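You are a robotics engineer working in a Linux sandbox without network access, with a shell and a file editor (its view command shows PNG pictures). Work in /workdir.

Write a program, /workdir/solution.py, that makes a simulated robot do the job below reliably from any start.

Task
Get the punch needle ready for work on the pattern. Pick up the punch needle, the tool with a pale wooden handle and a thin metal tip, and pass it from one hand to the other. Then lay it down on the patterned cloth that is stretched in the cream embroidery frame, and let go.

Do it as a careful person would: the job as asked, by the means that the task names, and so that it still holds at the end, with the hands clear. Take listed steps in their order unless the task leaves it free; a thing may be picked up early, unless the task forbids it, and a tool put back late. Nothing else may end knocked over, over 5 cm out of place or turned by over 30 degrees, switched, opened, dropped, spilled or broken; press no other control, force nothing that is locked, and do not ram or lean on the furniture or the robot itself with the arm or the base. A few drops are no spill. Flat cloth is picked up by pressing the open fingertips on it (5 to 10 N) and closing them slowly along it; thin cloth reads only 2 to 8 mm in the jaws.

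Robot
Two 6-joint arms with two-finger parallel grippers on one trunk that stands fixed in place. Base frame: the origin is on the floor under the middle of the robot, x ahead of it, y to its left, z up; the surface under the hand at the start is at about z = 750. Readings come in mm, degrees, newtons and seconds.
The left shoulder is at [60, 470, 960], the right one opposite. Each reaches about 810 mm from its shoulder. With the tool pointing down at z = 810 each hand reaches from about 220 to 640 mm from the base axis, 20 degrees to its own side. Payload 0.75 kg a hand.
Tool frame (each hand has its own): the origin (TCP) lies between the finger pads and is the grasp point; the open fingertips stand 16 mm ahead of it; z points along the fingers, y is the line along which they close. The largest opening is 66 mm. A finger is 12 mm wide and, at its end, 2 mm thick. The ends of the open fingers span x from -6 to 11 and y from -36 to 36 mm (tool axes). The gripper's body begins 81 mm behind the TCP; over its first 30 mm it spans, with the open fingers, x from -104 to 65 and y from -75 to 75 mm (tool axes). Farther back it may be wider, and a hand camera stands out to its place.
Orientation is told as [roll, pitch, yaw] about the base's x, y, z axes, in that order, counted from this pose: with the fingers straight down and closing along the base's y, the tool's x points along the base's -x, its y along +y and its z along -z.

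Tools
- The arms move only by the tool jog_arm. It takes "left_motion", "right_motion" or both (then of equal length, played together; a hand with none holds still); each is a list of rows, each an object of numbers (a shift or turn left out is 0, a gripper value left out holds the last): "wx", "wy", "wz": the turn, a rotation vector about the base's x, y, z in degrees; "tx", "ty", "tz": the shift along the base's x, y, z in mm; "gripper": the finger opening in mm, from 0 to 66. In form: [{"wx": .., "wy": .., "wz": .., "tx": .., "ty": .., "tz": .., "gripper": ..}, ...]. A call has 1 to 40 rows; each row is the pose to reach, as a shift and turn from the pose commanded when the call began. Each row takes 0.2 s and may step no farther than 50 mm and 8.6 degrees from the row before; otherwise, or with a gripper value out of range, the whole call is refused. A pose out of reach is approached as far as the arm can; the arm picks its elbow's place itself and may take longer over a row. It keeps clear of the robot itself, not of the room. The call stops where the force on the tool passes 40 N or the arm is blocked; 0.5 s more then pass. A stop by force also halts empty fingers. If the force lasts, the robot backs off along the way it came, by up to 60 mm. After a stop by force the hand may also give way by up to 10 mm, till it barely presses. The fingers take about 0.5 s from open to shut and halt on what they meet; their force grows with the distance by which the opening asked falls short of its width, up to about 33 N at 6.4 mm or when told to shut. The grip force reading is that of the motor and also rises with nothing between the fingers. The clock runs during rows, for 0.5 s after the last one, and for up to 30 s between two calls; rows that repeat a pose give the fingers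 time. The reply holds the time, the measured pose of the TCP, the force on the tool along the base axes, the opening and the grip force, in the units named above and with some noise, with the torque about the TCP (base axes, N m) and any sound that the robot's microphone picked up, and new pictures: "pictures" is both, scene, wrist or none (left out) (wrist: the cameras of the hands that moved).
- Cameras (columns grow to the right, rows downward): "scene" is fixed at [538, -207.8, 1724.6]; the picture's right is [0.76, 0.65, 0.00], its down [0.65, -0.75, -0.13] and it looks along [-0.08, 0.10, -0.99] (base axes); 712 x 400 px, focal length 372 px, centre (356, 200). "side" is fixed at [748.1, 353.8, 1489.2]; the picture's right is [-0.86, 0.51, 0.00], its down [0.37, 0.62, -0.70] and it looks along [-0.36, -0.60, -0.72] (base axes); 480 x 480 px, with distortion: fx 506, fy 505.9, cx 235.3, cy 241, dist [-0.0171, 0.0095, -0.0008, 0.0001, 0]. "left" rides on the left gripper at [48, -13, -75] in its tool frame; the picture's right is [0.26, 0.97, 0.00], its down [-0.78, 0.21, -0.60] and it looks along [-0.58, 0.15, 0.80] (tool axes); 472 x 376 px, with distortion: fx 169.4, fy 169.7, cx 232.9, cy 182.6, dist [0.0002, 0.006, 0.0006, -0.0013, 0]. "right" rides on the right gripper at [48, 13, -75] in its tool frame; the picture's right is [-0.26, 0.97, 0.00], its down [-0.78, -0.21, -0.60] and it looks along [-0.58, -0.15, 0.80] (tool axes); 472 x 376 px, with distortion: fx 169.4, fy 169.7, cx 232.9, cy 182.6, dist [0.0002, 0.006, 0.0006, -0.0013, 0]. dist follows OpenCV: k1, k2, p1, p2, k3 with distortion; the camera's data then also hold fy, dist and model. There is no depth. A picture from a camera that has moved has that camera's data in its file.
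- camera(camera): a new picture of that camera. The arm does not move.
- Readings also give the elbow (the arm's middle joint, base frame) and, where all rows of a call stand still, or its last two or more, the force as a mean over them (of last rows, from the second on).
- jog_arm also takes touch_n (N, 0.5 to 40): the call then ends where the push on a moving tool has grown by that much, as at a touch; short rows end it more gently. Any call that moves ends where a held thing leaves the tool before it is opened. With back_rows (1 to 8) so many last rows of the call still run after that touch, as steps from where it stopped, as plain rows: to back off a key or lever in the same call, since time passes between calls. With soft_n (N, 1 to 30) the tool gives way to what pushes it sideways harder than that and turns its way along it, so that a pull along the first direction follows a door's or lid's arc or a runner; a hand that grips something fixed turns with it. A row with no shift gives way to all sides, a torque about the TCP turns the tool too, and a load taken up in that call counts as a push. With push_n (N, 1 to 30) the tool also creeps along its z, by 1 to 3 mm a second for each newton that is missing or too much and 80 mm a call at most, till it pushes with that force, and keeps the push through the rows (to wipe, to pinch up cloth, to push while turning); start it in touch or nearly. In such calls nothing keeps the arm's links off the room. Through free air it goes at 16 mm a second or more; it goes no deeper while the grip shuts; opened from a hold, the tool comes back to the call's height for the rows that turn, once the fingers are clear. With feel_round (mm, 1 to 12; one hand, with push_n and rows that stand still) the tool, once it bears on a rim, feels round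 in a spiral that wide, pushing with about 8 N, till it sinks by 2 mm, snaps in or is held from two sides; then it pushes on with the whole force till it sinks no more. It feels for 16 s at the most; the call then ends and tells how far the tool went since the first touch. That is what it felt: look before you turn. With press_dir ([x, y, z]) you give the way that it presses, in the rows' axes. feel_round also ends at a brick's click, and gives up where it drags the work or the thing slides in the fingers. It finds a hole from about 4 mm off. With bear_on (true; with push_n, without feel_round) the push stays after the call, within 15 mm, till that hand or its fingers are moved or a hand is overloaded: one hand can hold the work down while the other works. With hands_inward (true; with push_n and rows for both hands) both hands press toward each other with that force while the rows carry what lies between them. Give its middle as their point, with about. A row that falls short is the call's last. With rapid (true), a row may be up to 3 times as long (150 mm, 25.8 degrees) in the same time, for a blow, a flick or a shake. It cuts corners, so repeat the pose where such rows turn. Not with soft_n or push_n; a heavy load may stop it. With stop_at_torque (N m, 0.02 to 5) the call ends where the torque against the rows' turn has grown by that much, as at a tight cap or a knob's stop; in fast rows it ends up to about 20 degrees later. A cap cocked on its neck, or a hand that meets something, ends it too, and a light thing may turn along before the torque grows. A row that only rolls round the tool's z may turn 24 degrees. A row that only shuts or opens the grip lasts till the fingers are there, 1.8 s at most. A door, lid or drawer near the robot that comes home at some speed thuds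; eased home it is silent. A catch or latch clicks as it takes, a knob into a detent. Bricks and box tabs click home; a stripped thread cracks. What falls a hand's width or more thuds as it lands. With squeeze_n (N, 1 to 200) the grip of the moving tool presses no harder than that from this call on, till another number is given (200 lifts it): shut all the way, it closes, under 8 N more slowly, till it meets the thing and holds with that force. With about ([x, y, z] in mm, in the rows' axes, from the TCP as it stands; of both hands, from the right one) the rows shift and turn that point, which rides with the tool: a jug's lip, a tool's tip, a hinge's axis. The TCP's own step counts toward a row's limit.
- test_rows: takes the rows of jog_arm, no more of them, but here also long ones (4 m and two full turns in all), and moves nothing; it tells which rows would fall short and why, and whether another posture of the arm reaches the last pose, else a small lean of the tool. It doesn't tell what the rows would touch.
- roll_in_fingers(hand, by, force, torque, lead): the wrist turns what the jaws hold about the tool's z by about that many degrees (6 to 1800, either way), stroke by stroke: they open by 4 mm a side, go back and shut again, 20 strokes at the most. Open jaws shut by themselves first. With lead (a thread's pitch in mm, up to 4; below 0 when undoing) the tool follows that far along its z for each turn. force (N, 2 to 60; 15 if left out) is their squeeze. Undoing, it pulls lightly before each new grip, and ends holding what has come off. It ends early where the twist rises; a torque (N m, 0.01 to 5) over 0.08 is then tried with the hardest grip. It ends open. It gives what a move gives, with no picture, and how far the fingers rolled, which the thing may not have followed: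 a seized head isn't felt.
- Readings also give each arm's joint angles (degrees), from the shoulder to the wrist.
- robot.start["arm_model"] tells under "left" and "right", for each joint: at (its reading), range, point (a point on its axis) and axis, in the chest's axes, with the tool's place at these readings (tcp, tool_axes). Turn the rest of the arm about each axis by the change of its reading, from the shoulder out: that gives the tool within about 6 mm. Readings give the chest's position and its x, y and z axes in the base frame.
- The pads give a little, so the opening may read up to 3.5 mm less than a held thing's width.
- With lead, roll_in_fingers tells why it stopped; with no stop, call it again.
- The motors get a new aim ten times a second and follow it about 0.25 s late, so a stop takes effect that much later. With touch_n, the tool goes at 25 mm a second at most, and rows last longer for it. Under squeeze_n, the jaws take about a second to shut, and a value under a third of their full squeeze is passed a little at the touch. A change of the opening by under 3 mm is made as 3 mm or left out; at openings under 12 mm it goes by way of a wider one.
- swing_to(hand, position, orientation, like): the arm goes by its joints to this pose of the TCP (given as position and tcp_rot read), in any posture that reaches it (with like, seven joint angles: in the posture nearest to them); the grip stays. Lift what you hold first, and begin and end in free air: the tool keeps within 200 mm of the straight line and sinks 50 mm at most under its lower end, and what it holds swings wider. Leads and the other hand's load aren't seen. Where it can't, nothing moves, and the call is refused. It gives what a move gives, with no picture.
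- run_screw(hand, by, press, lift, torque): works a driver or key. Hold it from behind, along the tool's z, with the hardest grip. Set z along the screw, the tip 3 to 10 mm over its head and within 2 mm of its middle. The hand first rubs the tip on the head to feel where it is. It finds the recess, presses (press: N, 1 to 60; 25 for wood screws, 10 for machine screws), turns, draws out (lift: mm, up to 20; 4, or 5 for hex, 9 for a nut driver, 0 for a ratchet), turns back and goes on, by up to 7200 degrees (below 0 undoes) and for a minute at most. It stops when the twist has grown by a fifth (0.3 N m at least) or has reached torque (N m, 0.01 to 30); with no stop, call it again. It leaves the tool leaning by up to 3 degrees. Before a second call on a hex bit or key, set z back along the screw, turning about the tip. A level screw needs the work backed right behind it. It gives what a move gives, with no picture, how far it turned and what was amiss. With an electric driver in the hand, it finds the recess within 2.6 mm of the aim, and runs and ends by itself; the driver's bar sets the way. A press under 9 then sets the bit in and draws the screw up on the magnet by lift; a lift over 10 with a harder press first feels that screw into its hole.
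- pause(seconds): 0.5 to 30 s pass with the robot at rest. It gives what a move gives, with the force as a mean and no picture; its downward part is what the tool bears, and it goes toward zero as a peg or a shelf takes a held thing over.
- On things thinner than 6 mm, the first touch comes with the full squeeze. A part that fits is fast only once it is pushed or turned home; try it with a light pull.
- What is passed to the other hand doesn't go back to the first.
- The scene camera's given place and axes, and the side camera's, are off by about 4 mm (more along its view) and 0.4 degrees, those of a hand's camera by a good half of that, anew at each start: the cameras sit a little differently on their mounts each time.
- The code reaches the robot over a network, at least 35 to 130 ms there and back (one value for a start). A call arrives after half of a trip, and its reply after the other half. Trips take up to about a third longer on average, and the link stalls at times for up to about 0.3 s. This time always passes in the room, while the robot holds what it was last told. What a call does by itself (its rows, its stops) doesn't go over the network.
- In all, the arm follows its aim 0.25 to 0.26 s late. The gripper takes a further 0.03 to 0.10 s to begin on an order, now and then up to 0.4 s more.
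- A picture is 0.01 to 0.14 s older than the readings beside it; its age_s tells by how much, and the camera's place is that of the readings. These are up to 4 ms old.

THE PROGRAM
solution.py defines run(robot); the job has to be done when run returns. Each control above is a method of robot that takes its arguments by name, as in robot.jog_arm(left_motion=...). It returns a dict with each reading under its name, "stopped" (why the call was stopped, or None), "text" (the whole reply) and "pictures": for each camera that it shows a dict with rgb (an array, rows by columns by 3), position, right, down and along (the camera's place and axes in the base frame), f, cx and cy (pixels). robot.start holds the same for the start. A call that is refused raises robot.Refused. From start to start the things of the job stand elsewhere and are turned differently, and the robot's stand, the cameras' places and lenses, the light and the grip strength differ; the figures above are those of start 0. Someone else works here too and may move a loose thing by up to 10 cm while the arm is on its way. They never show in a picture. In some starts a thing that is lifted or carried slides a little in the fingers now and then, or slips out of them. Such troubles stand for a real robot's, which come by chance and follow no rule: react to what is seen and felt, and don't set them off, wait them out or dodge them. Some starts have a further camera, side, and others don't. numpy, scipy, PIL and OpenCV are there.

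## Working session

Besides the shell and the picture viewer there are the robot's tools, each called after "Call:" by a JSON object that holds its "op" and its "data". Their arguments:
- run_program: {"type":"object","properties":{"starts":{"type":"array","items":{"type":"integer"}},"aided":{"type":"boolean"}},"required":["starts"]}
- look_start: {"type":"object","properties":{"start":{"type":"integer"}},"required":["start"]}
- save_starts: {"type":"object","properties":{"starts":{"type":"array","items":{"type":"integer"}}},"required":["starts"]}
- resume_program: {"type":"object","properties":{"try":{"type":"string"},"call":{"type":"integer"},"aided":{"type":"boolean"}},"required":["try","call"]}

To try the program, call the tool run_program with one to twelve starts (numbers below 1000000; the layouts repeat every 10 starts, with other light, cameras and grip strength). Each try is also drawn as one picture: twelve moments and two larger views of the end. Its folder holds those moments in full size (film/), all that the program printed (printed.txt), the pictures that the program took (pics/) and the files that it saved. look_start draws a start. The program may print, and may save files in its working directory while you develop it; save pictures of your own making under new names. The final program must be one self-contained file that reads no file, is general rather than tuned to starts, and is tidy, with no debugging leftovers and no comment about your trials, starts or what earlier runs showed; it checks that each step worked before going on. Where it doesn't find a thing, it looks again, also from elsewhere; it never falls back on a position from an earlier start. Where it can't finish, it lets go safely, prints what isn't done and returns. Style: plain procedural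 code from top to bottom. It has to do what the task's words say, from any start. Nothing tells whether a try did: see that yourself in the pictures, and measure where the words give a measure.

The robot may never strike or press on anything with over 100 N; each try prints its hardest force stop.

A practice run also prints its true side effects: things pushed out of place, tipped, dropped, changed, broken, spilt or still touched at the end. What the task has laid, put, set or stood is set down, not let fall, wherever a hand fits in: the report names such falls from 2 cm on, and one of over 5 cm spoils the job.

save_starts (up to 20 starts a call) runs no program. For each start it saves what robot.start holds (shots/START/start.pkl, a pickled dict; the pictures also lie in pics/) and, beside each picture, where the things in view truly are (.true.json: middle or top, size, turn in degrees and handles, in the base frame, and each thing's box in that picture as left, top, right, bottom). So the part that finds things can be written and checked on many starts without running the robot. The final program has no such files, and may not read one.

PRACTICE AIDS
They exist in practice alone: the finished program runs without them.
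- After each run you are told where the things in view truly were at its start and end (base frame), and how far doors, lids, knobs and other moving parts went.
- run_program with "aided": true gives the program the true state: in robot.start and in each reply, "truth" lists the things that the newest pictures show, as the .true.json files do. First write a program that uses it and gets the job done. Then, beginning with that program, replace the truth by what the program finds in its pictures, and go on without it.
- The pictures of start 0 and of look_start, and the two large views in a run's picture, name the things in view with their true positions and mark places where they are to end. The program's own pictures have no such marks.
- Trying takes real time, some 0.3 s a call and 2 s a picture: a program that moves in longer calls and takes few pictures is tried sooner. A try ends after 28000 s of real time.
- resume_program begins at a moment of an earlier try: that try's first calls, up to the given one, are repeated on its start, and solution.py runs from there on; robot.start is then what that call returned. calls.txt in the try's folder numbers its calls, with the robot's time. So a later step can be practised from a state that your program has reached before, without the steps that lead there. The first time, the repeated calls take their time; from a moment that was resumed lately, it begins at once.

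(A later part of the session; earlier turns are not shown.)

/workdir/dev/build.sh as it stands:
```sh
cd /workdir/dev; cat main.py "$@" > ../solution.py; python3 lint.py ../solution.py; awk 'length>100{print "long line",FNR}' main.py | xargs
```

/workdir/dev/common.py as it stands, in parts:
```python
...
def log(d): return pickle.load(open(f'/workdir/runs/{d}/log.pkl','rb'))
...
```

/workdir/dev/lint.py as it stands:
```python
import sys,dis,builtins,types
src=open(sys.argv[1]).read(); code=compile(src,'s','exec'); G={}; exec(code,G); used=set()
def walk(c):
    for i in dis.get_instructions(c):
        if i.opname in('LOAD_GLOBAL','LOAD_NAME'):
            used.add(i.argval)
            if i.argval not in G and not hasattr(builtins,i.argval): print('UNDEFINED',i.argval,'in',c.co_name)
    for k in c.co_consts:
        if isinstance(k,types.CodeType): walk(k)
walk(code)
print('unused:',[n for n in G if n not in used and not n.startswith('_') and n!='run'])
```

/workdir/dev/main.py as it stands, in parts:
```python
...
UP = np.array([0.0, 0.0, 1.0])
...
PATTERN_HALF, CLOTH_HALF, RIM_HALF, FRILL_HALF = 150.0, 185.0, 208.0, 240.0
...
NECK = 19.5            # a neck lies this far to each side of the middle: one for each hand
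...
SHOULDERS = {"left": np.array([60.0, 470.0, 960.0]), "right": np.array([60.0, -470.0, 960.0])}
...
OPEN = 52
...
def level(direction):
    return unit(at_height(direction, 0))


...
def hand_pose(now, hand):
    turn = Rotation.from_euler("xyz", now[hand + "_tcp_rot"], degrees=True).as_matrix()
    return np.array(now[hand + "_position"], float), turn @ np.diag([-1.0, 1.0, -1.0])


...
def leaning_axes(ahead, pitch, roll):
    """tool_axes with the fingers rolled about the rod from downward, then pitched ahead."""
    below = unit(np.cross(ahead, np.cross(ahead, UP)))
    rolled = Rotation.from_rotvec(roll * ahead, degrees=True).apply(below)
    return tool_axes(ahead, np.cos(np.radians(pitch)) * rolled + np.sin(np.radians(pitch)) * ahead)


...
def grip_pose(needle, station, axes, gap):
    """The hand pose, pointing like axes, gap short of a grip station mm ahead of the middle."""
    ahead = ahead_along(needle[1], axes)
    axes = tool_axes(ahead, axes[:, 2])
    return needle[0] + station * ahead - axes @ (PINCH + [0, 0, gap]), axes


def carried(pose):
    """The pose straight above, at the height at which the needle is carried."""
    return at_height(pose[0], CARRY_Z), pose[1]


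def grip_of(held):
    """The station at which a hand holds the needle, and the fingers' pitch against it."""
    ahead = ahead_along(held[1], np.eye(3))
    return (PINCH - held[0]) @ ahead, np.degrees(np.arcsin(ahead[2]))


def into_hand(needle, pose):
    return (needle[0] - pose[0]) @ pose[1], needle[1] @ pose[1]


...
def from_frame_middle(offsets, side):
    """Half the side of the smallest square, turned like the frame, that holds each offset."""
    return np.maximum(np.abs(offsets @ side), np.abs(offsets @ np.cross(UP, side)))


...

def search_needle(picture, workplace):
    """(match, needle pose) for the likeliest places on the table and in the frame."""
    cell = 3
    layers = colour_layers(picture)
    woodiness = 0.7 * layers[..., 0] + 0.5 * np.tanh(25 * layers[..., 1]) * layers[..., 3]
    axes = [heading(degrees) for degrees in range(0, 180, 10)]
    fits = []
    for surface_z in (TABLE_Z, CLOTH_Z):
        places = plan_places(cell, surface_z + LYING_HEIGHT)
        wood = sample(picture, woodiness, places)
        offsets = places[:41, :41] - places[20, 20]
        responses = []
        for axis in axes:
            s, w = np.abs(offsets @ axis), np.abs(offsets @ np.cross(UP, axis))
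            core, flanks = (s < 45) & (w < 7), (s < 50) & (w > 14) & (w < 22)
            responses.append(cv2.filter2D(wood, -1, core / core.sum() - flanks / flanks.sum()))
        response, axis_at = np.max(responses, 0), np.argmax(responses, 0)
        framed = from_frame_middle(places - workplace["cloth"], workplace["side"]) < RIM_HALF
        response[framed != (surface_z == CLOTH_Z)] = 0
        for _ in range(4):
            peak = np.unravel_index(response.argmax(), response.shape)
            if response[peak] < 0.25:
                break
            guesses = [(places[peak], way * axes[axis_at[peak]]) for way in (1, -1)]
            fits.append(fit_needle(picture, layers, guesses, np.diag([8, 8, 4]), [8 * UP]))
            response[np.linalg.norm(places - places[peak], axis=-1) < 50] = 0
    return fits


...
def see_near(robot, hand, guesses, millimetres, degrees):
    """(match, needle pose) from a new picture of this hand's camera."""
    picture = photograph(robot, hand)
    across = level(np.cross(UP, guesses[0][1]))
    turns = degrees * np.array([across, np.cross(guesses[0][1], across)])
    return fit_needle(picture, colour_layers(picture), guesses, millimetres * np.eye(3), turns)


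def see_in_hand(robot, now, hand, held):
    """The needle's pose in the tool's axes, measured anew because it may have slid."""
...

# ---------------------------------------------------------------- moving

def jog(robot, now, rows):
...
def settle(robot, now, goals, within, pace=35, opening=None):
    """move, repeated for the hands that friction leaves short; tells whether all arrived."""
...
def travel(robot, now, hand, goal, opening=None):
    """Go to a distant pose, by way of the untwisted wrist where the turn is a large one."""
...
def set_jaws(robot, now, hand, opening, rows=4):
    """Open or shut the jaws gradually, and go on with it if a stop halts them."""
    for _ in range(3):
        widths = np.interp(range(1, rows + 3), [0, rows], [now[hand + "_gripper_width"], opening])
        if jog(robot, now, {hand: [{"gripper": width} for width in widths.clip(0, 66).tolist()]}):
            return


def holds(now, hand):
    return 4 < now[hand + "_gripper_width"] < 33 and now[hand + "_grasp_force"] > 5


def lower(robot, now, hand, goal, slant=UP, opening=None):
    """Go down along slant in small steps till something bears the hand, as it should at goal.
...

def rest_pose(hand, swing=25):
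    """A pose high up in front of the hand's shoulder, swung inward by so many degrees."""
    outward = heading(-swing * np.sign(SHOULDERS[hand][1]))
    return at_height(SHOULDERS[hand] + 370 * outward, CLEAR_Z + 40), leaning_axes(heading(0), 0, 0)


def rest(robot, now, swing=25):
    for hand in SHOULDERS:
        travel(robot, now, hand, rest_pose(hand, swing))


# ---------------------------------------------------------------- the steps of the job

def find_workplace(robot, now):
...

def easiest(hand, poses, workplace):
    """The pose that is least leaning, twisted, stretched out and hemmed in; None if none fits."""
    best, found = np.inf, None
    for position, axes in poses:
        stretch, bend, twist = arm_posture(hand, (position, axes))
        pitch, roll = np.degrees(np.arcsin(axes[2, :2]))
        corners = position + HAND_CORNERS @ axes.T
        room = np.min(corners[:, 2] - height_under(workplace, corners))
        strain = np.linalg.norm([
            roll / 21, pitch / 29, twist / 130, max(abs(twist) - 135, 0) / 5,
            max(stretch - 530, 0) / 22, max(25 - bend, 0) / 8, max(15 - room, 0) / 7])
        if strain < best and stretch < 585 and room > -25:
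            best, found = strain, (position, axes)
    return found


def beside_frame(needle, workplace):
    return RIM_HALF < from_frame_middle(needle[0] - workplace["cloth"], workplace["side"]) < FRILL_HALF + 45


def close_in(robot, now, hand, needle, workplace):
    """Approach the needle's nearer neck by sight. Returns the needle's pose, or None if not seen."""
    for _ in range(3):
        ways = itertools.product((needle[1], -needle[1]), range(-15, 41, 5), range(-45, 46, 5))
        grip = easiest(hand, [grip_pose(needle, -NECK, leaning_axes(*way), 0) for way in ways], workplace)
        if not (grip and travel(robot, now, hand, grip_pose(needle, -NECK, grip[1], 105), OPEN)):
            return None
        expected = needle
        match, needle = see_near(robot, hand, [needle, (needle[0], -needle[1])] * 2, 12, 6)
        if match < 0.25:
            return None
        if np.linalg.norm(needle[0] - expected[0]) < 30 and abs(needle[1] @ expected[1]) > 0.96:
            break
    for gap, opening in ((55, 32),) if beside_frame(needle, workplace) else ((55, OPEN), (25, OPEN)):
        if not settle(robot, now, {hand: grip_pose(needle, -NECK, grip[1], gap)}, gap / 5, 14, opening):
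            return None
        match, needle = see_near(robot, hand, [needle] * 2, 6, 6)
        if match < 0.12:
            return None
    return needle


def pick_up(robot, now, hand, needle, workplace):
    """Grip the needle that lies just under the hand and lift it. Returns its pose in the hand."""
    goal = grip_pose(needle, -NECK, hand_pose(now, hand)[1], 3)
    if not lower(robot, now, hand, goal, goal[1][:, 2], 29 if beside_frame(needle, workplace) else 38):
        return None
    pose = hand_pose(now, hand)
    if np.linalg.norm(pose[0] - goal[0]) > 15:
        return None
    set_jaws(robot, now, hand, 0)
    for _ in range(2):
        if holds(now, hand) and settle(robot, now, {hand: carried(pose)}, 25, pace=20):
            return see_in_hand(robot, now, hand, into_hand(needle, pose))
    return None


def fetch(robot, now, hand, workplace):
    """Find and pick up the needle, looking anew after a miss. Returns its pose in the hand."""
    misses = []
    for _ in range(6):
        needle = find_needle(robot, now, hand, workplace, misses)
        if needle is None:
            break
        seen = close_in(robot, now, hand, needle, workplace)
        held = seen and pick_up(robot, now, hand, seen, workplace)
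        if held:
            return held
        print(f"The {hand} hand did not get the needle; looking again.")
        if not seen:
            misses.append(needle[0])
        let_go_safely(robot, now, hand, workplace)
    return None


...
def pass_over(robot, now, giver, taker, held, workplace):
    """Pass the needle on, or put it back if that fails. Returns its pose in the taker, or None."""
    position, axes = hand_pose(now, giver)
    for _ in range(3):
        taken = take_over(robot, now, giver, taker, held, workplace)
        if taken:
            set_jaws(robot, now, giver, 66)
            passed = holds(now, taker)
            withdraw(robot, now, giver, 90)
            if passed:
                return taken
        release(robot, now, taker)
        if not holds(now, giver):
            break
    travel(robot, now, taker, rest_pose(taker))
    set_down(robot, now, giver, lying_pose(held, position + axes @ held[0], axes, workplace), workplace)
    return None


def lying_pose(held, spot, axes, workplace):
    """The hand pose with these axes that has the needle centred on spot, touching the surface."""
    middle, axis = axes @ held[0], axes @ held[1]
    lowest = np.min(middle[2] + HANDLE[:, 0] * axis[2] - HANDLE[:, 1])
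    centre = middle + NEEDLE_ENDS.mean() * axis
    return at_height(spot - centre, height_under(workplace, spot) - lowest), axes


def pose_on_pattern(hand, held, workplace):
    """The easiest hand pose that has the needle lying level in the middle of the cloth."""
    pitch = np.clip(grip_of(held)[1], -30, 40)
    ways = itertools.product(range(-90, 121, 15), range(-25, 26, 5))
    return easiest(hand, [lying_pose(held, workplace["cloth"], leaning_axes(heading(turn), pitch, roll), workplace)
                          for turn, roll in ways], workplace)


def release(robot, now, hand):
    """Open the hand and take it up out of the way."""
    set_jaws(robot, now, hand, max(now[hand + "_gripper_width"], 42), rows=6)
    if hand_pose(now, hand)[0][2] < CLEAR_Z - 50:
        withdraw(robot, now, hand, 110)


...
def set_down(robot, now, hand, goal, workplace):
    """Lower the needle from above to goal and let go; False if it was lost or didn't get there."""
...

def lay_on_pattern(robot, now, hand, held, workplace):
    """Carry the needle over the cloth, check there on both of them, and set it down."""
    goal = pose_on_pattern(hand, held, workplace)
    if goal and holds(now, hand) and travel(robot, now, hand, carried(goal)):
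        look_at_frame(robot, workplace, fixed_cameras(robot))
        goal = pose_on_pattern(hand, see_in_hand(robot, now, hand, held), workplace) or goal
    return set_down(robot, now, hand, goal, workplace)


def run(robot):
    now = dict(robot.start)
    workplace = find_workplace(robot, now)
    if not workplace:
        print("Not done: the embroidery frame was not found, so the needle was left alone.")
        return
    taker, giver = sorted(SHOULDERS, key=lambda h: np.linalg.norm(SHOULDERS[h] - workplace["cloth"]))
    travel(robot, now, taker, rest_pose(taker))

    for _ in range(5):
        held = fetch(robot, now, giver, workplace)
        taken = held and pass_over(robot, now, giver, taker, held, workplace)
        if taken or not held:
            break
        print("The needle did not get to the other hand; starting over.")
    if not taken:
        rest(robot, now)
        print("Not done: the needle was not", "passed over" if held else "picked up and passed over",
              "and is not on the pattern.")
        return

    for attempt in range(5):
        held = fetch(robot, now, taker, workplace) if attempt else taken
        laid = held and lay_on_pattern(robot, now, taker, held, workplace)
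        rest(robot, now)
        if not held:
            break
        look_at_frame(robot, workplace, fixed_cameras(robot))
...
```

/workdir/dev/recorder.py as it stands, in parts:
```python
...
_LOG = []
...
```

View /tmp/a.png

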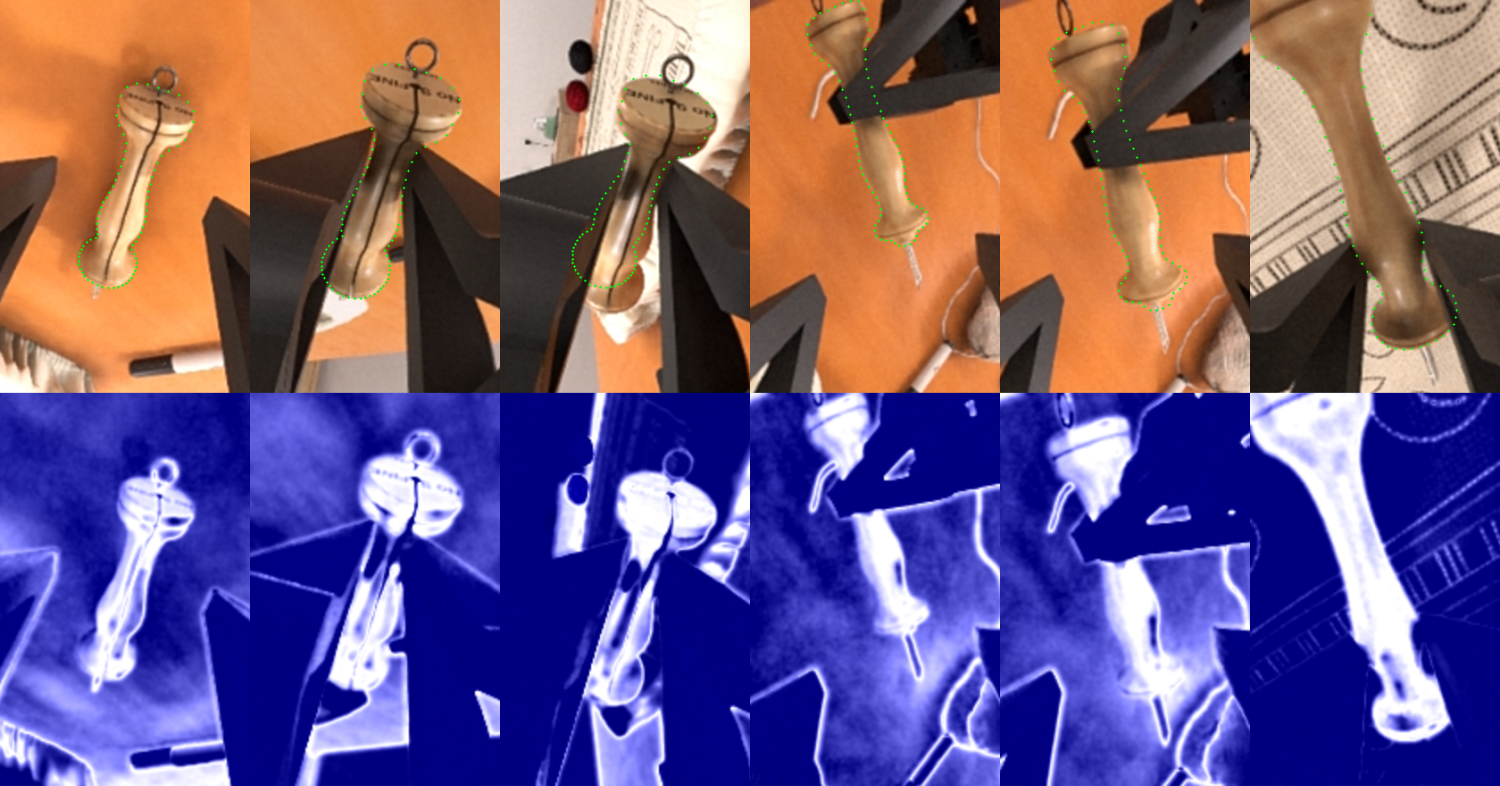

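```bash
cd /workdir/dev; cp main.py main_v4.py; python3 - <<'E'
s=open('main.py').read()
def rep(a,b):
    global s
    assert s.count(a)==1,(s.count(a),a)
    s=s.replace(a,b)

# ---- planning helpers move into their own section
easiest=s[s.index("def easiest("):s.index("def beside_frame(")]
lying=s[s.index("def lying_pose("):s.index("def pose_on_pattern(")]
pattern=s[s.index("def pose_on_pattern("):s.index("def release(")]
restp=s[s.index("def rest_pose("):s.index("def rest(")]
beside=s[s.index("def beside_frame("):s.index("def close_in(")]
for x in (easiest,lying,pattern,restp,beside): rep(x,'')
planning='''# ---------------------------------------------------------------- choosing poses

'''+restp+easiest+'''def pose_for_picking(hand, needle, workplace):
    """The easiest grip on the lying needle that leaves its other neck free ahead of the hand."""
    ways = itertools.product((needle[1], -needle[1]), range(-15, 41, 5), range(-45, 46, 5))
    poses = [grip_pose(needle, -NECK, leaning_axes(*way), 0) for way in ways]
    return easiest(hand, poses, workplace)


'''+lying+'''def pose_on_pattern(hand, held, workplace):
    """The easiest hand pose that has the needle lying level in the middle of the cloth."""
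    pitch = np.clip(grip_of(held)[1], -30, 40)
    ways = itertools.product(map(heading, range(-90, 121, 15)), [pitch], range(-25, 26, 5))
    poses = [lying_pose(held, workplace["cloth"], leaning_axes(*way), workplace) for way in ways]
    return easiest(hand, poses, workplace)


'''
rep("# ---------------------------------------------------------------- moving\n",planning+"# ---------------------------------------------------------------- moving\n")
rep('''def search_needle(picture''','''def beside_frame(needle, workplace):
    """Whether the frame's frill leaves little room for the fingers next to the needle."""
    distance = from_frame_middle(needle[0] - workplace["cloth"], workplace["side"])
    return RIM_HALF < distance < FRILL_HALF + 45


def search_needle(picture''')

a=s.index("def close_in("); b=s.index("def fetch(")
s=s[:a]+'''def close_in(robot, now, hand, needle, workplace):
    """Approach the needle by sight. Returns its pose, or None if it isn't there or in reach."""
    for _ in range(3):
        grip = pose_for_picking(hand, needle, workplace)
        if not (grip and travel(robot, now, hand, grip_pose(needle, -NECK, grip[1], 105), OPEN)):
            return None
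        expected = needle
        match, needle = see_near(robot, hand, [needle, (needle[0], -needle[1])] * 2, 12, 6)
        if match < 0.25:
            return None
        if np.linalg.norm(needle[0] - expected[0]) < 30 and abs(needle[1] @ expected[1]) > 0.96:
            break
    gaps, opening = ([55], 32) if beside_frame(needle, workplace) else ([55, 25], OPEN)
    for gap in gaps:
        goal = grip_pose(needle, -NECK, grip[1], gap)
        if not settle(robot, now, {hand: goal}, gap / 5, 14, opening):
            return None
        match, needle = see_near(robot, hand, [needle] * 2, 6, 6)
        if match < 0.12:
            return None
    return needle


def pick_up(robot, now, hand, needle, workplace):
    """Grip the needle that lies just under the hand and lift it. Returns its pose in the hand."""
    goal = grip_pose(needle, -NECK, hand_pose(now, hand)[1], 3)
    opening = 29 if beside_frame(needle, workplace) else 38
    if not lower(robot, now, hand, goal, goal[1][:, 2], opening):
        return None
    pose = hand_pose(now, hand)
    if np.linalg.norm(pose[0] - goal[0]) > 15:
        return None
    set_jaws(robot, now, hand, 0)
    for pace in (20, 6):
        if holds(now, hand) and settle(robot, now, {hand: carried(pose)}, 25, pace):
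            return see_in_hand(robot, now, hand, into_hand(needle, pose))
    return None


'''+s[b:]
rep('''    set_down(robot, now, giver, lying_pose(held, position + axes @ held[0], axes, workplace), workplace)
''','''    put_back = lying_pose(held, position + axes @ held[0], axes, workplace)
    set_down(robot, now, giver, put_back, workplace)
''')
rep('''    taker, giver = sorted(SHOULDERS, key=lambda h: np.linalg.norm(SHOULDERS[h] - workplace["cloth"]))
''','''    giver, taker = ("left", "right") if workplace["cloth"][1] < 0 else ("right", "left")
''')
rep('''        print("Not done: the needle was not", "passed over" if held else "picked up and passed over",
              "and is not on the pattern.")
''','''        print("Not done: the needle was not passed to the other hand, nor laid on the pattern.")
''')
# release / let_go_safely / set_down are motions used by the steps: define them before those
rel=s[s.index("def release("):s.index("def lay_on_pattern(")]
rep(rel,'')
rep("# ---------------------------------------------------------------- the steps of the job\n",rel+"# ---------------------------------------------------------------- the steps of the job\n")
open('main.py','w').write(s)
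E
sh build.sh recorder.py; sed -n '/choosing poses/,$p' main.py
```

```text
unused: []

# ---------------------------------------------------------------- choosing poses

def rest_pose(hand, swing=25):
    """A pose high up in front of the hand's shoulder, swung inward by so many degrees."""
    outward = heading(-swing * np.sign(SHOULDERS[hand][1]))
    return at_height(SHOULDERS[hand] + 370 * outward, CLEAR_Z + 40), leaning_axes(heading(0), 0, 0)


def easiest(hand, poses, workplace):
    """The pose that is least leaning, twisted, stretched out and hemmed in; None if none fits."""
    best, found = np.inf, None
    for position, axes in poses:
        stretch, bend, twist = arm_posture(hand, (position, axes))
        pitch, roll = np.degrees(np.arcsin(axes[2, :2]))
        corners = position + HAND_CORNERS @ axes.T
        room = np.min(corners[:, 2] - height_under(workplace, corners))
        strain = np.linalg.norm([
            roll / 21, pitch / 29, twist / 130, max(abs(twist) - 135, 0) / 5,
            max(stretch - 530, 0) / 22, max(25 - bend, 0) / 8, max(15 - room, 0) / 7])
        if strain < best and stretch < 585 and room > -25:
            best, found = strain, (position, axes)
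    return found


def pose_for_picking(hand, needle, workplace):
    """The easiest grip on the lying needle that leaves its other neck free ahead of the hand."""
    ways = itertools.product((needle[1], -needle[1]), range(-15, 41, 5), range(-45, 46, 5))
    poses = [grip_pose(needle, -NECK, leaning_axes(*way), 0) for way in ways]
    return easiest(hand, poses, workplace)


def lying_pose(held, spot, axes, workplace):
    """The hand pose with these axes that has the needle centred on spot, touching the surface."""
    middle, axis = axes @ held[0], axes @ held[1]
    lowest = np.min(middle[2] + HANDLE[:, 0] * axis[2] - HANDLE[:, 1])
    centre = middle + NEEDLE_ENDS.mean() * axis
    return at_height(spot - centre, height_under(workplace, spot) - lowest), axes


def pose_on_pattern(hand, held, workplace):
    """The easiest hand pose that has the needle lying level in the middle of the cloth."""
    pitch = np.clip(grip_of(held)[1], -30, 40)
    ways = itertools.product(map(heading, range(-90, 121, 15)), [pitch], range(-25, 26, 5))
    poses = [lying_pose(held, workplace["cloth"], leaning_axes(*way), workplace) for way in ways]
    return easiest(hand, poses, workplace)


# ---------------------------------------------------------------- moving

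def jog(robot, now, rows):
    """Play rows, given per hand; tells whether they ran to their end."""
    try:
        now.update(robot.jog_arm(**{hand + "_motion": rows[hand] for hand in rows}))
    except robot.Refused as refusal:
        now["stopped"] = f"refused: {refusal}"
    if now["stopped"]:
        print("A move was", now["stopped"])
    return not now["stopped"]


def move(robot, now, goals, pace=35, opening=None):
    """Take hands smoothly to their goal poses, by at most pace mm a row.

    The way is measured from where they are read to be, which makes up for the joints' sag.
    Tells whether they went all of it and still hold what they held.
    """
    laden = [hand for hand in goals if holds(now, hand)]
    ways = {}
    for hand, (position, axes) in goals.items():
        here, turned = hand_pose(now, hand)
        turn = Rotation.from_matrix(axes @ turned.T).as_rotvec(degrees=True)
        ways[hand] = np.r_[position - here, turn]
    steps = max(max(np.linalg.norm(way[:3]) / pace, np.linalg.norm(way[3:]) / 8)
                for way in ways.values())
    time = np.linspace(0, 1, int(np.clip(np.ceil(1.5 * steps), 2, 38)) + 1)[1:]
    shares = np.r_[time * time * (3 - 2 * time), 1, 1]
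    jaws = {} if opening is None else {"gripper": opening}
    keys = ("tx", "ty", "tz", "wx", "wy", "wz")
    rows = {hand: [dict(zip(keys, (share * way).tolist()), **jaws) for share in shares]
            for hand, way in ways.items()}
    return jog(robot, now, rows) and all(holds(now, hand) for hand in laden)


def settle(robot, now, goals, within, pace=35, opening=None):
    """move, repeated for the hands that friction leaves short; tells whether all arrived."""
    for _ in range(4):
        if not move(robot, now, goals, pace, opening):
            return False
        goals = {hand: goal for hand, goal in goals.items()
                 if np.linalg.norm(goal[0] - hand_pose(now, hand)[0]) > within}
        if not goals:
            return True
        pace = min(pace, 12)
    return all(np.linalg.norm(goal[0] - hand_pose(now, hand)[0]) < 2 * within + 3
               for hand, goal in goals.items())


def travel(robot, now, hand, goal, opening=None):
    """Go to a distant pose, by way of the untwisted wrist where the turn is a large one."""
    here = hand_pose(now, hand)
    pace = 22 if holds(now, hand) else 35
    if abs(arm_posture(hand, goal)[2] - arm_posture(hand, here)[2]) > 140:
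        between = (here[0] + goal[0]) / 2
        between[2] = max(here[0][2], goal[0][2])
        untwisted = leaning_axes(level(between - SHOULDERS[hand]), 20, 0)
        if not move(robot, now, {hand: (between, untwisted)}, pace, opening):
            return False
    return settle(robot, now, {hand: goal}, 15, pace, opening)


def withdraw(robot, now, hand, distance):
    """Draw the hand back along its fingers."""
    position, axes = hand_pose(now, hand)
    return settle(robot, now, {hand: (position - distance * axes[:, 2], axes)}, 25, pace=20)


def set_jaws(robot, now, hand, opening, rows=4):
    """Open or shut the jaws gradually, and go on with it if a stop halts them."""
    for _ in range(3):
        widths = np.interp(range(1, rows + 3), [0, rows], [now[hand + "_gripper_width"], opening])
        if jog(robot, now, {hand: [{"gripper": width} for width in widths.clip(0, 66).tolist()]}):
            return


def holds(now, hand):
    return 4 < now[hand + "_gripper_width"] < 33 and now[hand + "_grasp_force"] > 5


def lower(robot, now, hand, goal, slant=UP, opening=None):
    """Go down along slant in small steps till something bears the hand, as it should at goal.

    Joint friction reads as an upward force too, so the higher the hand still is, the larger
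    the rise that counts as a touch.
    """
    friction = max(now[hand + "_force"][2], 4.5)
    for _ in range(25):
        height = hand_pose(now, hand)[0][2] - goal[0][2]
        force = now[hand + "_force"][2]
        if force - friction > min(2 + 0.5 * height, 8) or height < -8:
            return True
        if height > 10 and force < friction + 1.5:
            friction = max(friction, force)
        step = np.clip(height - 12, 3.5, 10)
        position = goal[0] + (height - step) * (slant / slant[2] if height > step else UP)
        if not move(robot, now, {hand: (position, goal[1])}, 6, opening):
            return False
    return False


def rest(robot, now, swing=25):
    for hand in SHOULDERS:
        travel(robot, now, hand, rest_pose(hand, swing))


def release(robot, now, hand):
    """Open the hand and take it up out of the way."""
    set_jaws(robot, now, hand, max(now[hand + "_gripper_width"], 42), rows=6)
    if hand_pose(now, hand)[0][2] < CLEAR_Z - 50:
        withdraw(robot, now, hand, 110)


def let_go_safely(robot, now, hand, workplace):
    """release, but only after lowering what the hand still holds to the surface under it."""
    position, axes = hand_pose(now, hand)
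    if holds(now, hand):
        surface_z = height_under(workplace, position)
        lower(robot, now, hand, (at_height(position, surface_z + LYING_HEIGHT), axes))
    release(robot, now, hand)


def set_down(robot, now, hand, goal, workplace):
    """Lower the needle from above to goal and let go; False if it was lost or didn't get there."""
    for _ in range(3):
        if (goal and holds(now, hand) and travel(robot, now, hand, carried(goal))
                and settle(robot, now, {hand: (goal[0] + 28 * UP, goal[1])}, 20, pace=12)
                and lower(robot, now, hand, goal)):
            release(robot, now, hand)
            return True
    let_go_safely(robot, now, hand, workplace)
    return False


# ---------------------------------------------------------------- the steps of the job

def find_workplace(robot, now):
    """Map the workplace; if the frame is hidden, swing the arms aside and look again."""
    workplace = {}
    look_at_frame(robot, workplace, fixed_cameras(robot))
    for swing in (25, 45):
        if not workplace:
            rest(robot, now, swing)
            look_at_frame(robot, workplace, fixed_cameras(robot) + list(SHOULDERS))
    return workplace


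def find_needle(robot, now, hand, workplace, misses=()):
    """Look for the lying needle with one camera after another, then from other arm poses.

    A match counts for more on the cloth, where nothing else resembles wood, and for less at the
    places in misses, where a close look has shown no needle.
    """
    best, found = 0.35, None
    for swing in (None, 25, 45):
        if swing:
            rest(robot, now, swing)
        for camera in fixed_cameras(robot) + [hand]:
            for match, needle in search_needle(photograph(robot, camera), workplace):
                match += 0.3 * lies_within(CLOTH_HALF, needle, workplace)
                match -= 0.25 * sum(np.linalg.norm(needle[0] - miss) < 35 for miss in misses)
                if match > best:
                    best, found = match, needle
            if best > 0.7:
                return found
    return found


def close_in(robot, now, hand, needle, workplace):
    """Approach the needle by sight. Returns its pose, or None if it isn't there or in reach."""
    for _ in range(3):
        grip = pose_for_picking(hand, needle, workplace)
        if not (grip and travel(robot, now, hand, grip_pose(needle, -NECK, grip[1], 105), OPEN)):
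            return None
        expected = needle
        match, needle = see_near(robot, hand, [needle, (needle[0], -needle[1])] * 2, 12, 6)
        if match < 0.25:
            return None
        if np.linalg.norm(needle[0] - expected[0]) < 30 and abs(needle[1] @ expected[1]) > 0.96:
            break
    gaps, opening = ([55], 32) if beside_frame(needle, workplace) else ([55, 25], OPEN)
    for gap in gaps:
        goal = grip_pose(needle, -NECK, grip[1], gap)
        if not settle(robot, now, {hand: goal}, gap / 5, 14, opening):
            return None
        match, needle = see_near(robot, hand, [needle] * 2, 6, 6)
        if match < 0.12:
            return None
    return needle


def pick_up(robot, now, hand, needle, workplace):
    """Grip the needle that lies just under the hand and lift it. Returns its pose in the hand."""
    goal = grip_pose(needle, -NECK, hand_pose(now, hand)[1], 3)
    opening = 29 if beside_frame(needle, workplace) else 38
    if not lower(robot, now, hand, goal, goal[1][:, 2], opening):
        return None
    pose = hand_pose(now, hand)
    if np.linalg.norm(pose[0] - goal[0]) > 15:
        return None
    set_jaws(robot, now, hand, 0)
    for pace in (20, 6):
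        if holds(now, hand) and settle(robot, now, {hand: carried(pose)}, 25, pace):
            return see_in_hand(robot, now, hand, into_hand(needle, pose))
    return None


def fetch(robot, now, hand, workplace):
    """Find and pick up the needle, looking anew after a miss. Returns its pose in the hand."""
    misses = []
    for _ in range(6):
        needle = find_needle(robot, now, hand, workplace, misses)
        if needle is None:
            break
        seen = close_in(robot, now, hand, needle, workplace)
        held = seen and pick_up(robot, now, hand, seen, workplace)
        if held:
            return held
        print(f"The {hand} hand did not get the needle; looking again.")
        if not seen:
            misses.append(needle[0])
        let_go_safely(robot, now, hand, workplace)
    return None


def take_over(robot, now, giver, taker, held, workplace):
    """Offer the free neck between the arms and shut the other hand on it.

    Returns the needle's pose in the taker once both hands hold it, else None.
    """
    side = np.sign(SHOULDERS[giver][1])
    pitch = grip_of(held)[1]
    ahead = heading(-side * pitch / 2)
    meeting = np.array([np.clip(workplace["cloth"][0] - 115, 440, 485), 15 * side, CARRY_Z])
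    offering, taking = leaning_axes(ahead, pitch, -75 * side), leaning_axes(ahead, 0, 45 * side)
    if not travel(robot, now, giver, (meeting - offering @ held[0], offering)):
        return None
    slid = see_in_hand(robot, now, giver, held)
    guesses = [out_of_hand(pose, hand_pose(now, giver)) for pose in (slid, held)] * 3
    gripped_at = grip_of(slid)[0]
    station = -np.copysign(max(NECK, 33 - abs(gripped_at)), gripped_at)

    if not travel(robot, now, taker, grip_pose(guesses[0], station, taking, 80), OPEN):
        return None
    for gap, doubt in ((45, 13), (0, 5)):
        match, needle = see_near(robot, taker, guesses, doubt, 7)
        goal = grip_pose(needle, station, taking, gap)
        if not (match > 0.15 and holds(now, giver)
                and settle(robot, now, {taker: goal}, 3 + gap / 10, pace=12)):
            return None
        guesses = [needle] * 4
    taken = into_hand(needle, hand_pose(now, taker))
    set_jaws(robot, now, taker, 0)
    return taken if holds(now, taker) else None


def pass_over(robot, now, giver, taker, held, workplace):
    """Pass the needle on, or put it back if that fails. Returns its pose in the taker, or None."""
    position, axes = hand_pose(now, giver)
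    for _ in range(3):
        taken = take_over(robot, now, giver, taker, held, workplace)
        if taken:
            set_jaws(robot, now, giver, 66)
            passed = holds(now, taker)
            withdraw(robot, now, giver, 90)
            if passed:
                return taken
        release(robot, now, taker)
        if not holds(now, giver):
            break
    travel(robot, now, taker, rest_pose(taker))
    put_back = lying_pose(held, position + axes @ held[0], axes, workplace)
    set_down(robot, now, giver, put_back, workplace)
    return None


def lay_on_pattern(robot, now, hand, held, workplace):
    """Carry the needle over the cloth, check there on both of them, and set it down."""
    goal = pose_on_pattern(hand, held, workplace)
    if goal and holds(now, hand) and travel(robot, now, hand, carried(goal)):
        look_at_frame(robot, workplace, fixed_cameras(robot))
        goal = pose_on_pattern(hand, see_in_hand(robot, now, hand, held), workplace) or goal
    return set_down(robot, now, hand, goal, workplace)


def run(robot):
    now = dict(robot.start)
    workplace = find_workplace(robot, now)
    if not workplace:
        print("Not done: the embroidery frame was not found, so the needle was left alone.")
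        return
    giver, taker = ("left", "right") if workplace["cloth"][1] < 0 else ("right", "left")
    travel(robot, now, taker, rest_pose(taker))

    for _ in range(5):
        held = fetch(robot, now, giver, workplace)
        taken = held and pass_over(robot, now, giver, taker, held, workplace)
        if taken or not held:
            break
        print("The needle did not get to the other hand; starting over.")
    if not taken:
        rest(robot, now)
        print("Not done: the needle was not passed to the other hand, nor laid on the pattern.")
        return

    for attempt in range(5):
        held = fetch(robot, now, taker, workplace) if attempt else taken
        laid = held and lay_on_pattern(robot, now, taker, held, workplace)
        rest(robot, now)
        if not held:
            break
        look_at_frame(robot, workplace, fixed_cameras(robot))
        needle = laid and find_needle(robot, now, taker, workplace)
        if needle and lies_within(PATTERN_HALF, needle, workplace):
            print("Done: the needle was passed from hand to hand and lies on the pattern.")
            return
    print("Not done: the needle was passed over, but could not be laid on the pattern.")
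```

```bash
cd /workdir/dev; python3 - <<'E'
import re
s=open('main.py').read()
def rep(a,b):
    global s
    assert s.count(a)==1,(s.count(a),a)
    s=s.replace(a,b)
a=s.index("def jog("); b=s.index("def travel(")
s=s[:a]+'''def holds(now, hand):
    return 4 < now[hand + "_gripper_width"] < 33 and now[hand + "_grasp_force"] > 5


def jog(robot, now, hand, rows):
    """Play rows; tells whether they ran to their end."""
    try:
        now.update(robot.jog_arm(**{hand + "_motion": rows}))
    except robot.Refused as refusal:
        now["stopped"] = f"refused: {refusal}"
    if now["stopped"]:
        print("A move was", now["stopped"])
    return not now["stopped"]


def move(robot, now, hand, goal, pace, opening=None):
    """Take the hand smoothly to the goal pose, by at most pace mm a row.

    The way is measured from where it is read to be, which makes up for the joints' sag.
    Tells whether it went all the way and still holds what it held.
    """
    laden = holds(now, hand)
    position, axes = hand_pose(now, hand)
    shift, turn = goal[0] - position, Rotation.from_matrix(goal[1] @ axes.T).as_rotvec(degrees=True)
    steps = max(np.linalg.norm(shift) / pace, np.linalg.norm(turn) / 8)
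    time = np.linspace(0, 1, int(np.clip(np.ceil(1.5 * steps), 2, 38)) + 1)[1:]
    shares = np.r_[time * time * (3 - 2 * time), 1, 1]
    jaws = {} if opening is None else {"gripper": opening}
    keys = ("tx", "ty", "tz", "wx", "wy", "wz")
    rows = [dict(zip(keys, (share * np.r_[shift, turn]).tolist()), **jaws) for share in shares]
    return jog(robot, now, hand, rows) and (holds(now, hand) or not laden)


def settle(robot, now, hand, goal, within, pace, opening=None):
    """move, repeated while friction leaves the hand short; tells whether it got about there."""
    for _ in range(4):
        if not move(robot, now, hand, goal, pace, opening):
            return False
        short = np.linalg.norm(goal[0] - hand_pose(now, hand)[0])
        if short <= within:
            break
        pace = min(pace, 12)
    return short < 2 * within + 3


'''+s[b:].replace('''def holds(now, hand):
    return 4 < now[hand + "_gripper_width"] < 33 and now[hand + "_grasp_force"] > 5


''','')
rep("{hand: (between, untwisted)}","hand, (between, untwisted)")
rep("settle(robot, now, {hand: goal}, 15","settle(robot, now, hand, goal, 15")
rep("{hand: (position - distance * axes[:, 2], axes)}","hand, (position - distance * axes[:, 2], axes)")
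rep('{hand: [{"gripper": width} for width in widths.clip(0, 66).tolist()]}','hand, [{"gripper": width} for width in widths.clip(0, 66).tolist()]')
rep("{hand: (position, goal[1])}","hand, (position, goal[1])")
rep("{hand: (goal[0] + 28 * UP, goal[1])}","hand, (goal[0] + 28 * UP, goal[1])")
rep("settle(robot, now, {hand: goal}, gap","settle(robot, now, hand, goal, gap")
rep("{hand: carried(pose)}","hand, carried(pose)")
rep("{taker: goal}","taker, goal")
open('main.py','w').write(s)
E
grep -n "{hand\|{taker\|{giver" main.py
cat > inj_slide.py <<'E'

# ---- development: the needle pivots in the fingers ----
def _prepare(r):
    todo = {'take_over/travel': 'left', 'lay_on_pattern/travel': 'right'}
    def hook(s, n, k, tag):
        for where, hand in list(todo.items()):
            if n == 'jog_arm' and where in tag:
                del todo[where]; key = hand + '_motion'
                _LOG.append(('note', 'mark', {'out': 'SLIDE'}))
                s._r.jog_arm(**{key: [{'gripper': 0}] * 3}, squeeze_n=1)
                s._r.jog_arm(**{key: [{'tz': 25}, {'tz': 0}, {'tz': 25}, {'tz': 0}]})
                s._r.jog_arm(**{key: [{'gripper': 0}] * 3}, squeeze_n=200)
    r.hook = hook
E
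sh build.sh recorder.py inj_slide.py
```

```text
414:        now.update(robot.jog_arm(**{hand + "_motion": rows}))
617:        print(f"The {hand} hand did not get the needle; looking again.")
unused: []
```

Call:
{"op": "run_program", "data": {"starts": [302,303], "aided": true}}

```text
start 302: the program ran to its end; ended at 98 s after 61 calls; force stops 0; side effects: none; picture: runs/016_start302/film.png
truly, at the start (base frame, mm): punch needle middle [552.0, 162.0, 764.0], turned 34.0 degrees; stretched cloth top [553.0, -314.0, 810.0], turned -90.0 degrees; embroidery frame middle [555.0, -320.0, 787.0], turned -90.0 degrees; white yarn middle [556.0, 213.0, 753.0]; pen pot middle [440.0, 425.0, 799.0], turned -90.0 degrees
truly, at the end (base frame, mm): punch needle middle [549.0, -323.0, 824.0], turned 12.0 degrees; stretched cloth top [553.0, -314.0, 810.0], turned -90.0 degrees; pen pot middle [440.0, 425.0, 799.0], turned -90.0 degrees; embroidery frame middle [555.0, -320.0, 787.0], turned -90.0 degrees; dial middle [580.0, 425.0, 798.0], turned to 0.0 degrees (shut 0.0, open 355.0); white yarn middle [556.0, 213.0, 753.0]; kitchen timer middle [580.0, 425.0, 767.0], turned -70.0 degrees; yarn skein middle [755.0, 205.0, 798.0], turned -90.0 degrees
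truly, parts that move: dial turns from 0 (shut) to 355 (open) degrees: 0 at the start, 0 to 0 on the way, 0 at the end
Done: the needle was passed from hand to hand and lies on the pattern.

start 303: the program ran to its end; ended at 100 s after 60 calls; force stops 0; side effects: none; picture: runs/016_start303/film.png
truly, at the start (base frame, mm): punch needle middle [431.0, 109.0, 764.0], turned -82.0 degrees; stretched cloth top [503.0, -264.0, 810.0], turned -90.0 degrees; embroidery frame middle [505.0, -271.0, 787.0], turned -90.0 degrees; white yarn middle [506.0, 263.0, 753.0]; marker pen middle [670.0, 69.0, 759.0], turned -90.0 degrees
truly, at the end (base frame, mm): punch needle middle [511.0, -273.0, 824.0], turned 30.0 degrees; stretched cloth top [503.0, -264.0, 810.0], turned -90.0 degrees; embroidery frame middle [505.0, -271.0, 787.0], turned -90.0 degrees; pen pot middle [390.0, 475.0, 799.0], turned -90.0 degrees; white yarn middle [506.0, 263.0, 753.0]; dial middle [530.0, 475.0, 798.0], turned to 0.0 degrees (shut 0.0, open 355.0); kitchen timer middle [530.0, 475.0, 767.0], turned -70.0 degrees; yarn skein middle [705.0, 255.0, 798.0], turned -90.0 degrees
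truly, parts that move: dial turns from 0 (shut) to 355 (open) degrees: 0 at the start, 0 to 0 on the way, 0 at the end
Done: the needle was passed from hand to hand and lies on the pattern.
```

```bash
cd /workdir/dev; python3 summ.py 016; python3 - <<'E'
from common import *
# grip force and width while holding, across recorded runs
G=[];
for d in glob.glob('/workdir/runs/0*'):
    if not os.path.exists(d+'/log.pkl'): continue
    try: L=log(os.path.basename(d))
    except Exception as e: continue
    for n,k,r in L:
        if n=='jog_arm' and 'tag' in r:
            if r['tag'].startswith('pass_over/take_over/settle') and r['left_gripper_width']>1: G.append((r['left_gripper_width'],r['left_grasp_force']))
            if r['tag'].startswith('lay_on_pattern/set_down/lower') and r['right_gripper_width']>1: G.append((r['right_gripper_width'],r['right_grasp_force']))
G=np.array(G); print(len(G),G.min(0),G.max(0))
E
```

```text
start302 t98 F24  M(550,-326) S0.89 l0.81 l0.77 l0.65 low(6,F13,764) H(-17,z9,p-0,w11) <<SLIDE>> H(-18,z9,p-0,w10) r0.43 r0.39 <<SLIDE>> M(551,-325) H(17,z3,p5,w16) low(-5,F14,825) M(549,-326) S0.72 | Done: the needle was p
start303 t100 F27  M(512,-267) S0.85 l0.89 l0.80 l0.67 low(-3,F10,764) H(-18,z3,p-1,w9) <<SLIDE>> H(-22,z12,p5,w9) r0.47 r0.48 <<SLIDE>> M(513,-269) H(23,z3,p-3,w15) low(-3,F6,826) M(511,-268) S0.68 | Done: the needle was p
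249 [8.6 0. ] [45.  33.7]
```

```bash
cd /workdir/dev; python3 - <<'E'
from common import *
G=[];
for d in glob.glob('/workdir/runs/0*'):
    if not os.path.exists(d+'/log.pkl'): continue
    try: L=log(os.path.basename(d))
    except Exception as e: continue
    for n,k,r in L:
        if n=='jog_arm' and 'tag' in r:
            for h in ('left','right'):
                if 1<r[h+'_gripper_width']<33: G.append((r[h+'_gripper_width'],r[h+'_grasp_force']))
G=np.array(G); a=G[G[:,0]<25]; b=G[G[:,0]>=25]; print(a.min(0),a.max(0),b.min(0),b.max(0))
E
cat > inj_slide.py <<'E'

# ---- development: the needle sits otherwise in the fingers than expected ----
def _prepare(r):
    rng = np.random.default_rng(int(np.asarray(r.start['pictures']['scene']['rgb']).sum()))
    todo = {'pick_up/set_jaws': 'left', 'take_over/set_jaws': 'right'}
    def hook(s, n, k, tag):
        for where, hand in list(todo.items()):
            if n == 'jog_arm' and where in tag:
                del todo[where]; key = hand + '_motion'
                last = [o for a, b, o in _LOG if a == 'jog_arm'][-1]
                p, A = hand_pose(last, hand)
                d = rng.choice([-1, 1]) * (8 if hand == 'left' else 5); a = rng.choice([-1, 1]) * 16
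                _LOG.append(('note', 'mark', {'out': f'{d},{a}'}))
                way = np.r_[d * level(A[:, 0]) - 3 * A[:, 2], a * A[:, 1]]
                s._r.jog_arm(**{key: [dict(zip(("tx", "ty", "tz", "wx", "wy", "wz"), (f * way).tolist())) for f in (.2, .4, .6, .8, 1, 1, 1)]})
    r.hook = hook
E
sh build.sh recorder.py inj_slide.py
```

```text
[8.5 0.2] [24.2 33.8] [27.  0.] [32.1  0.3]
unused: []
```

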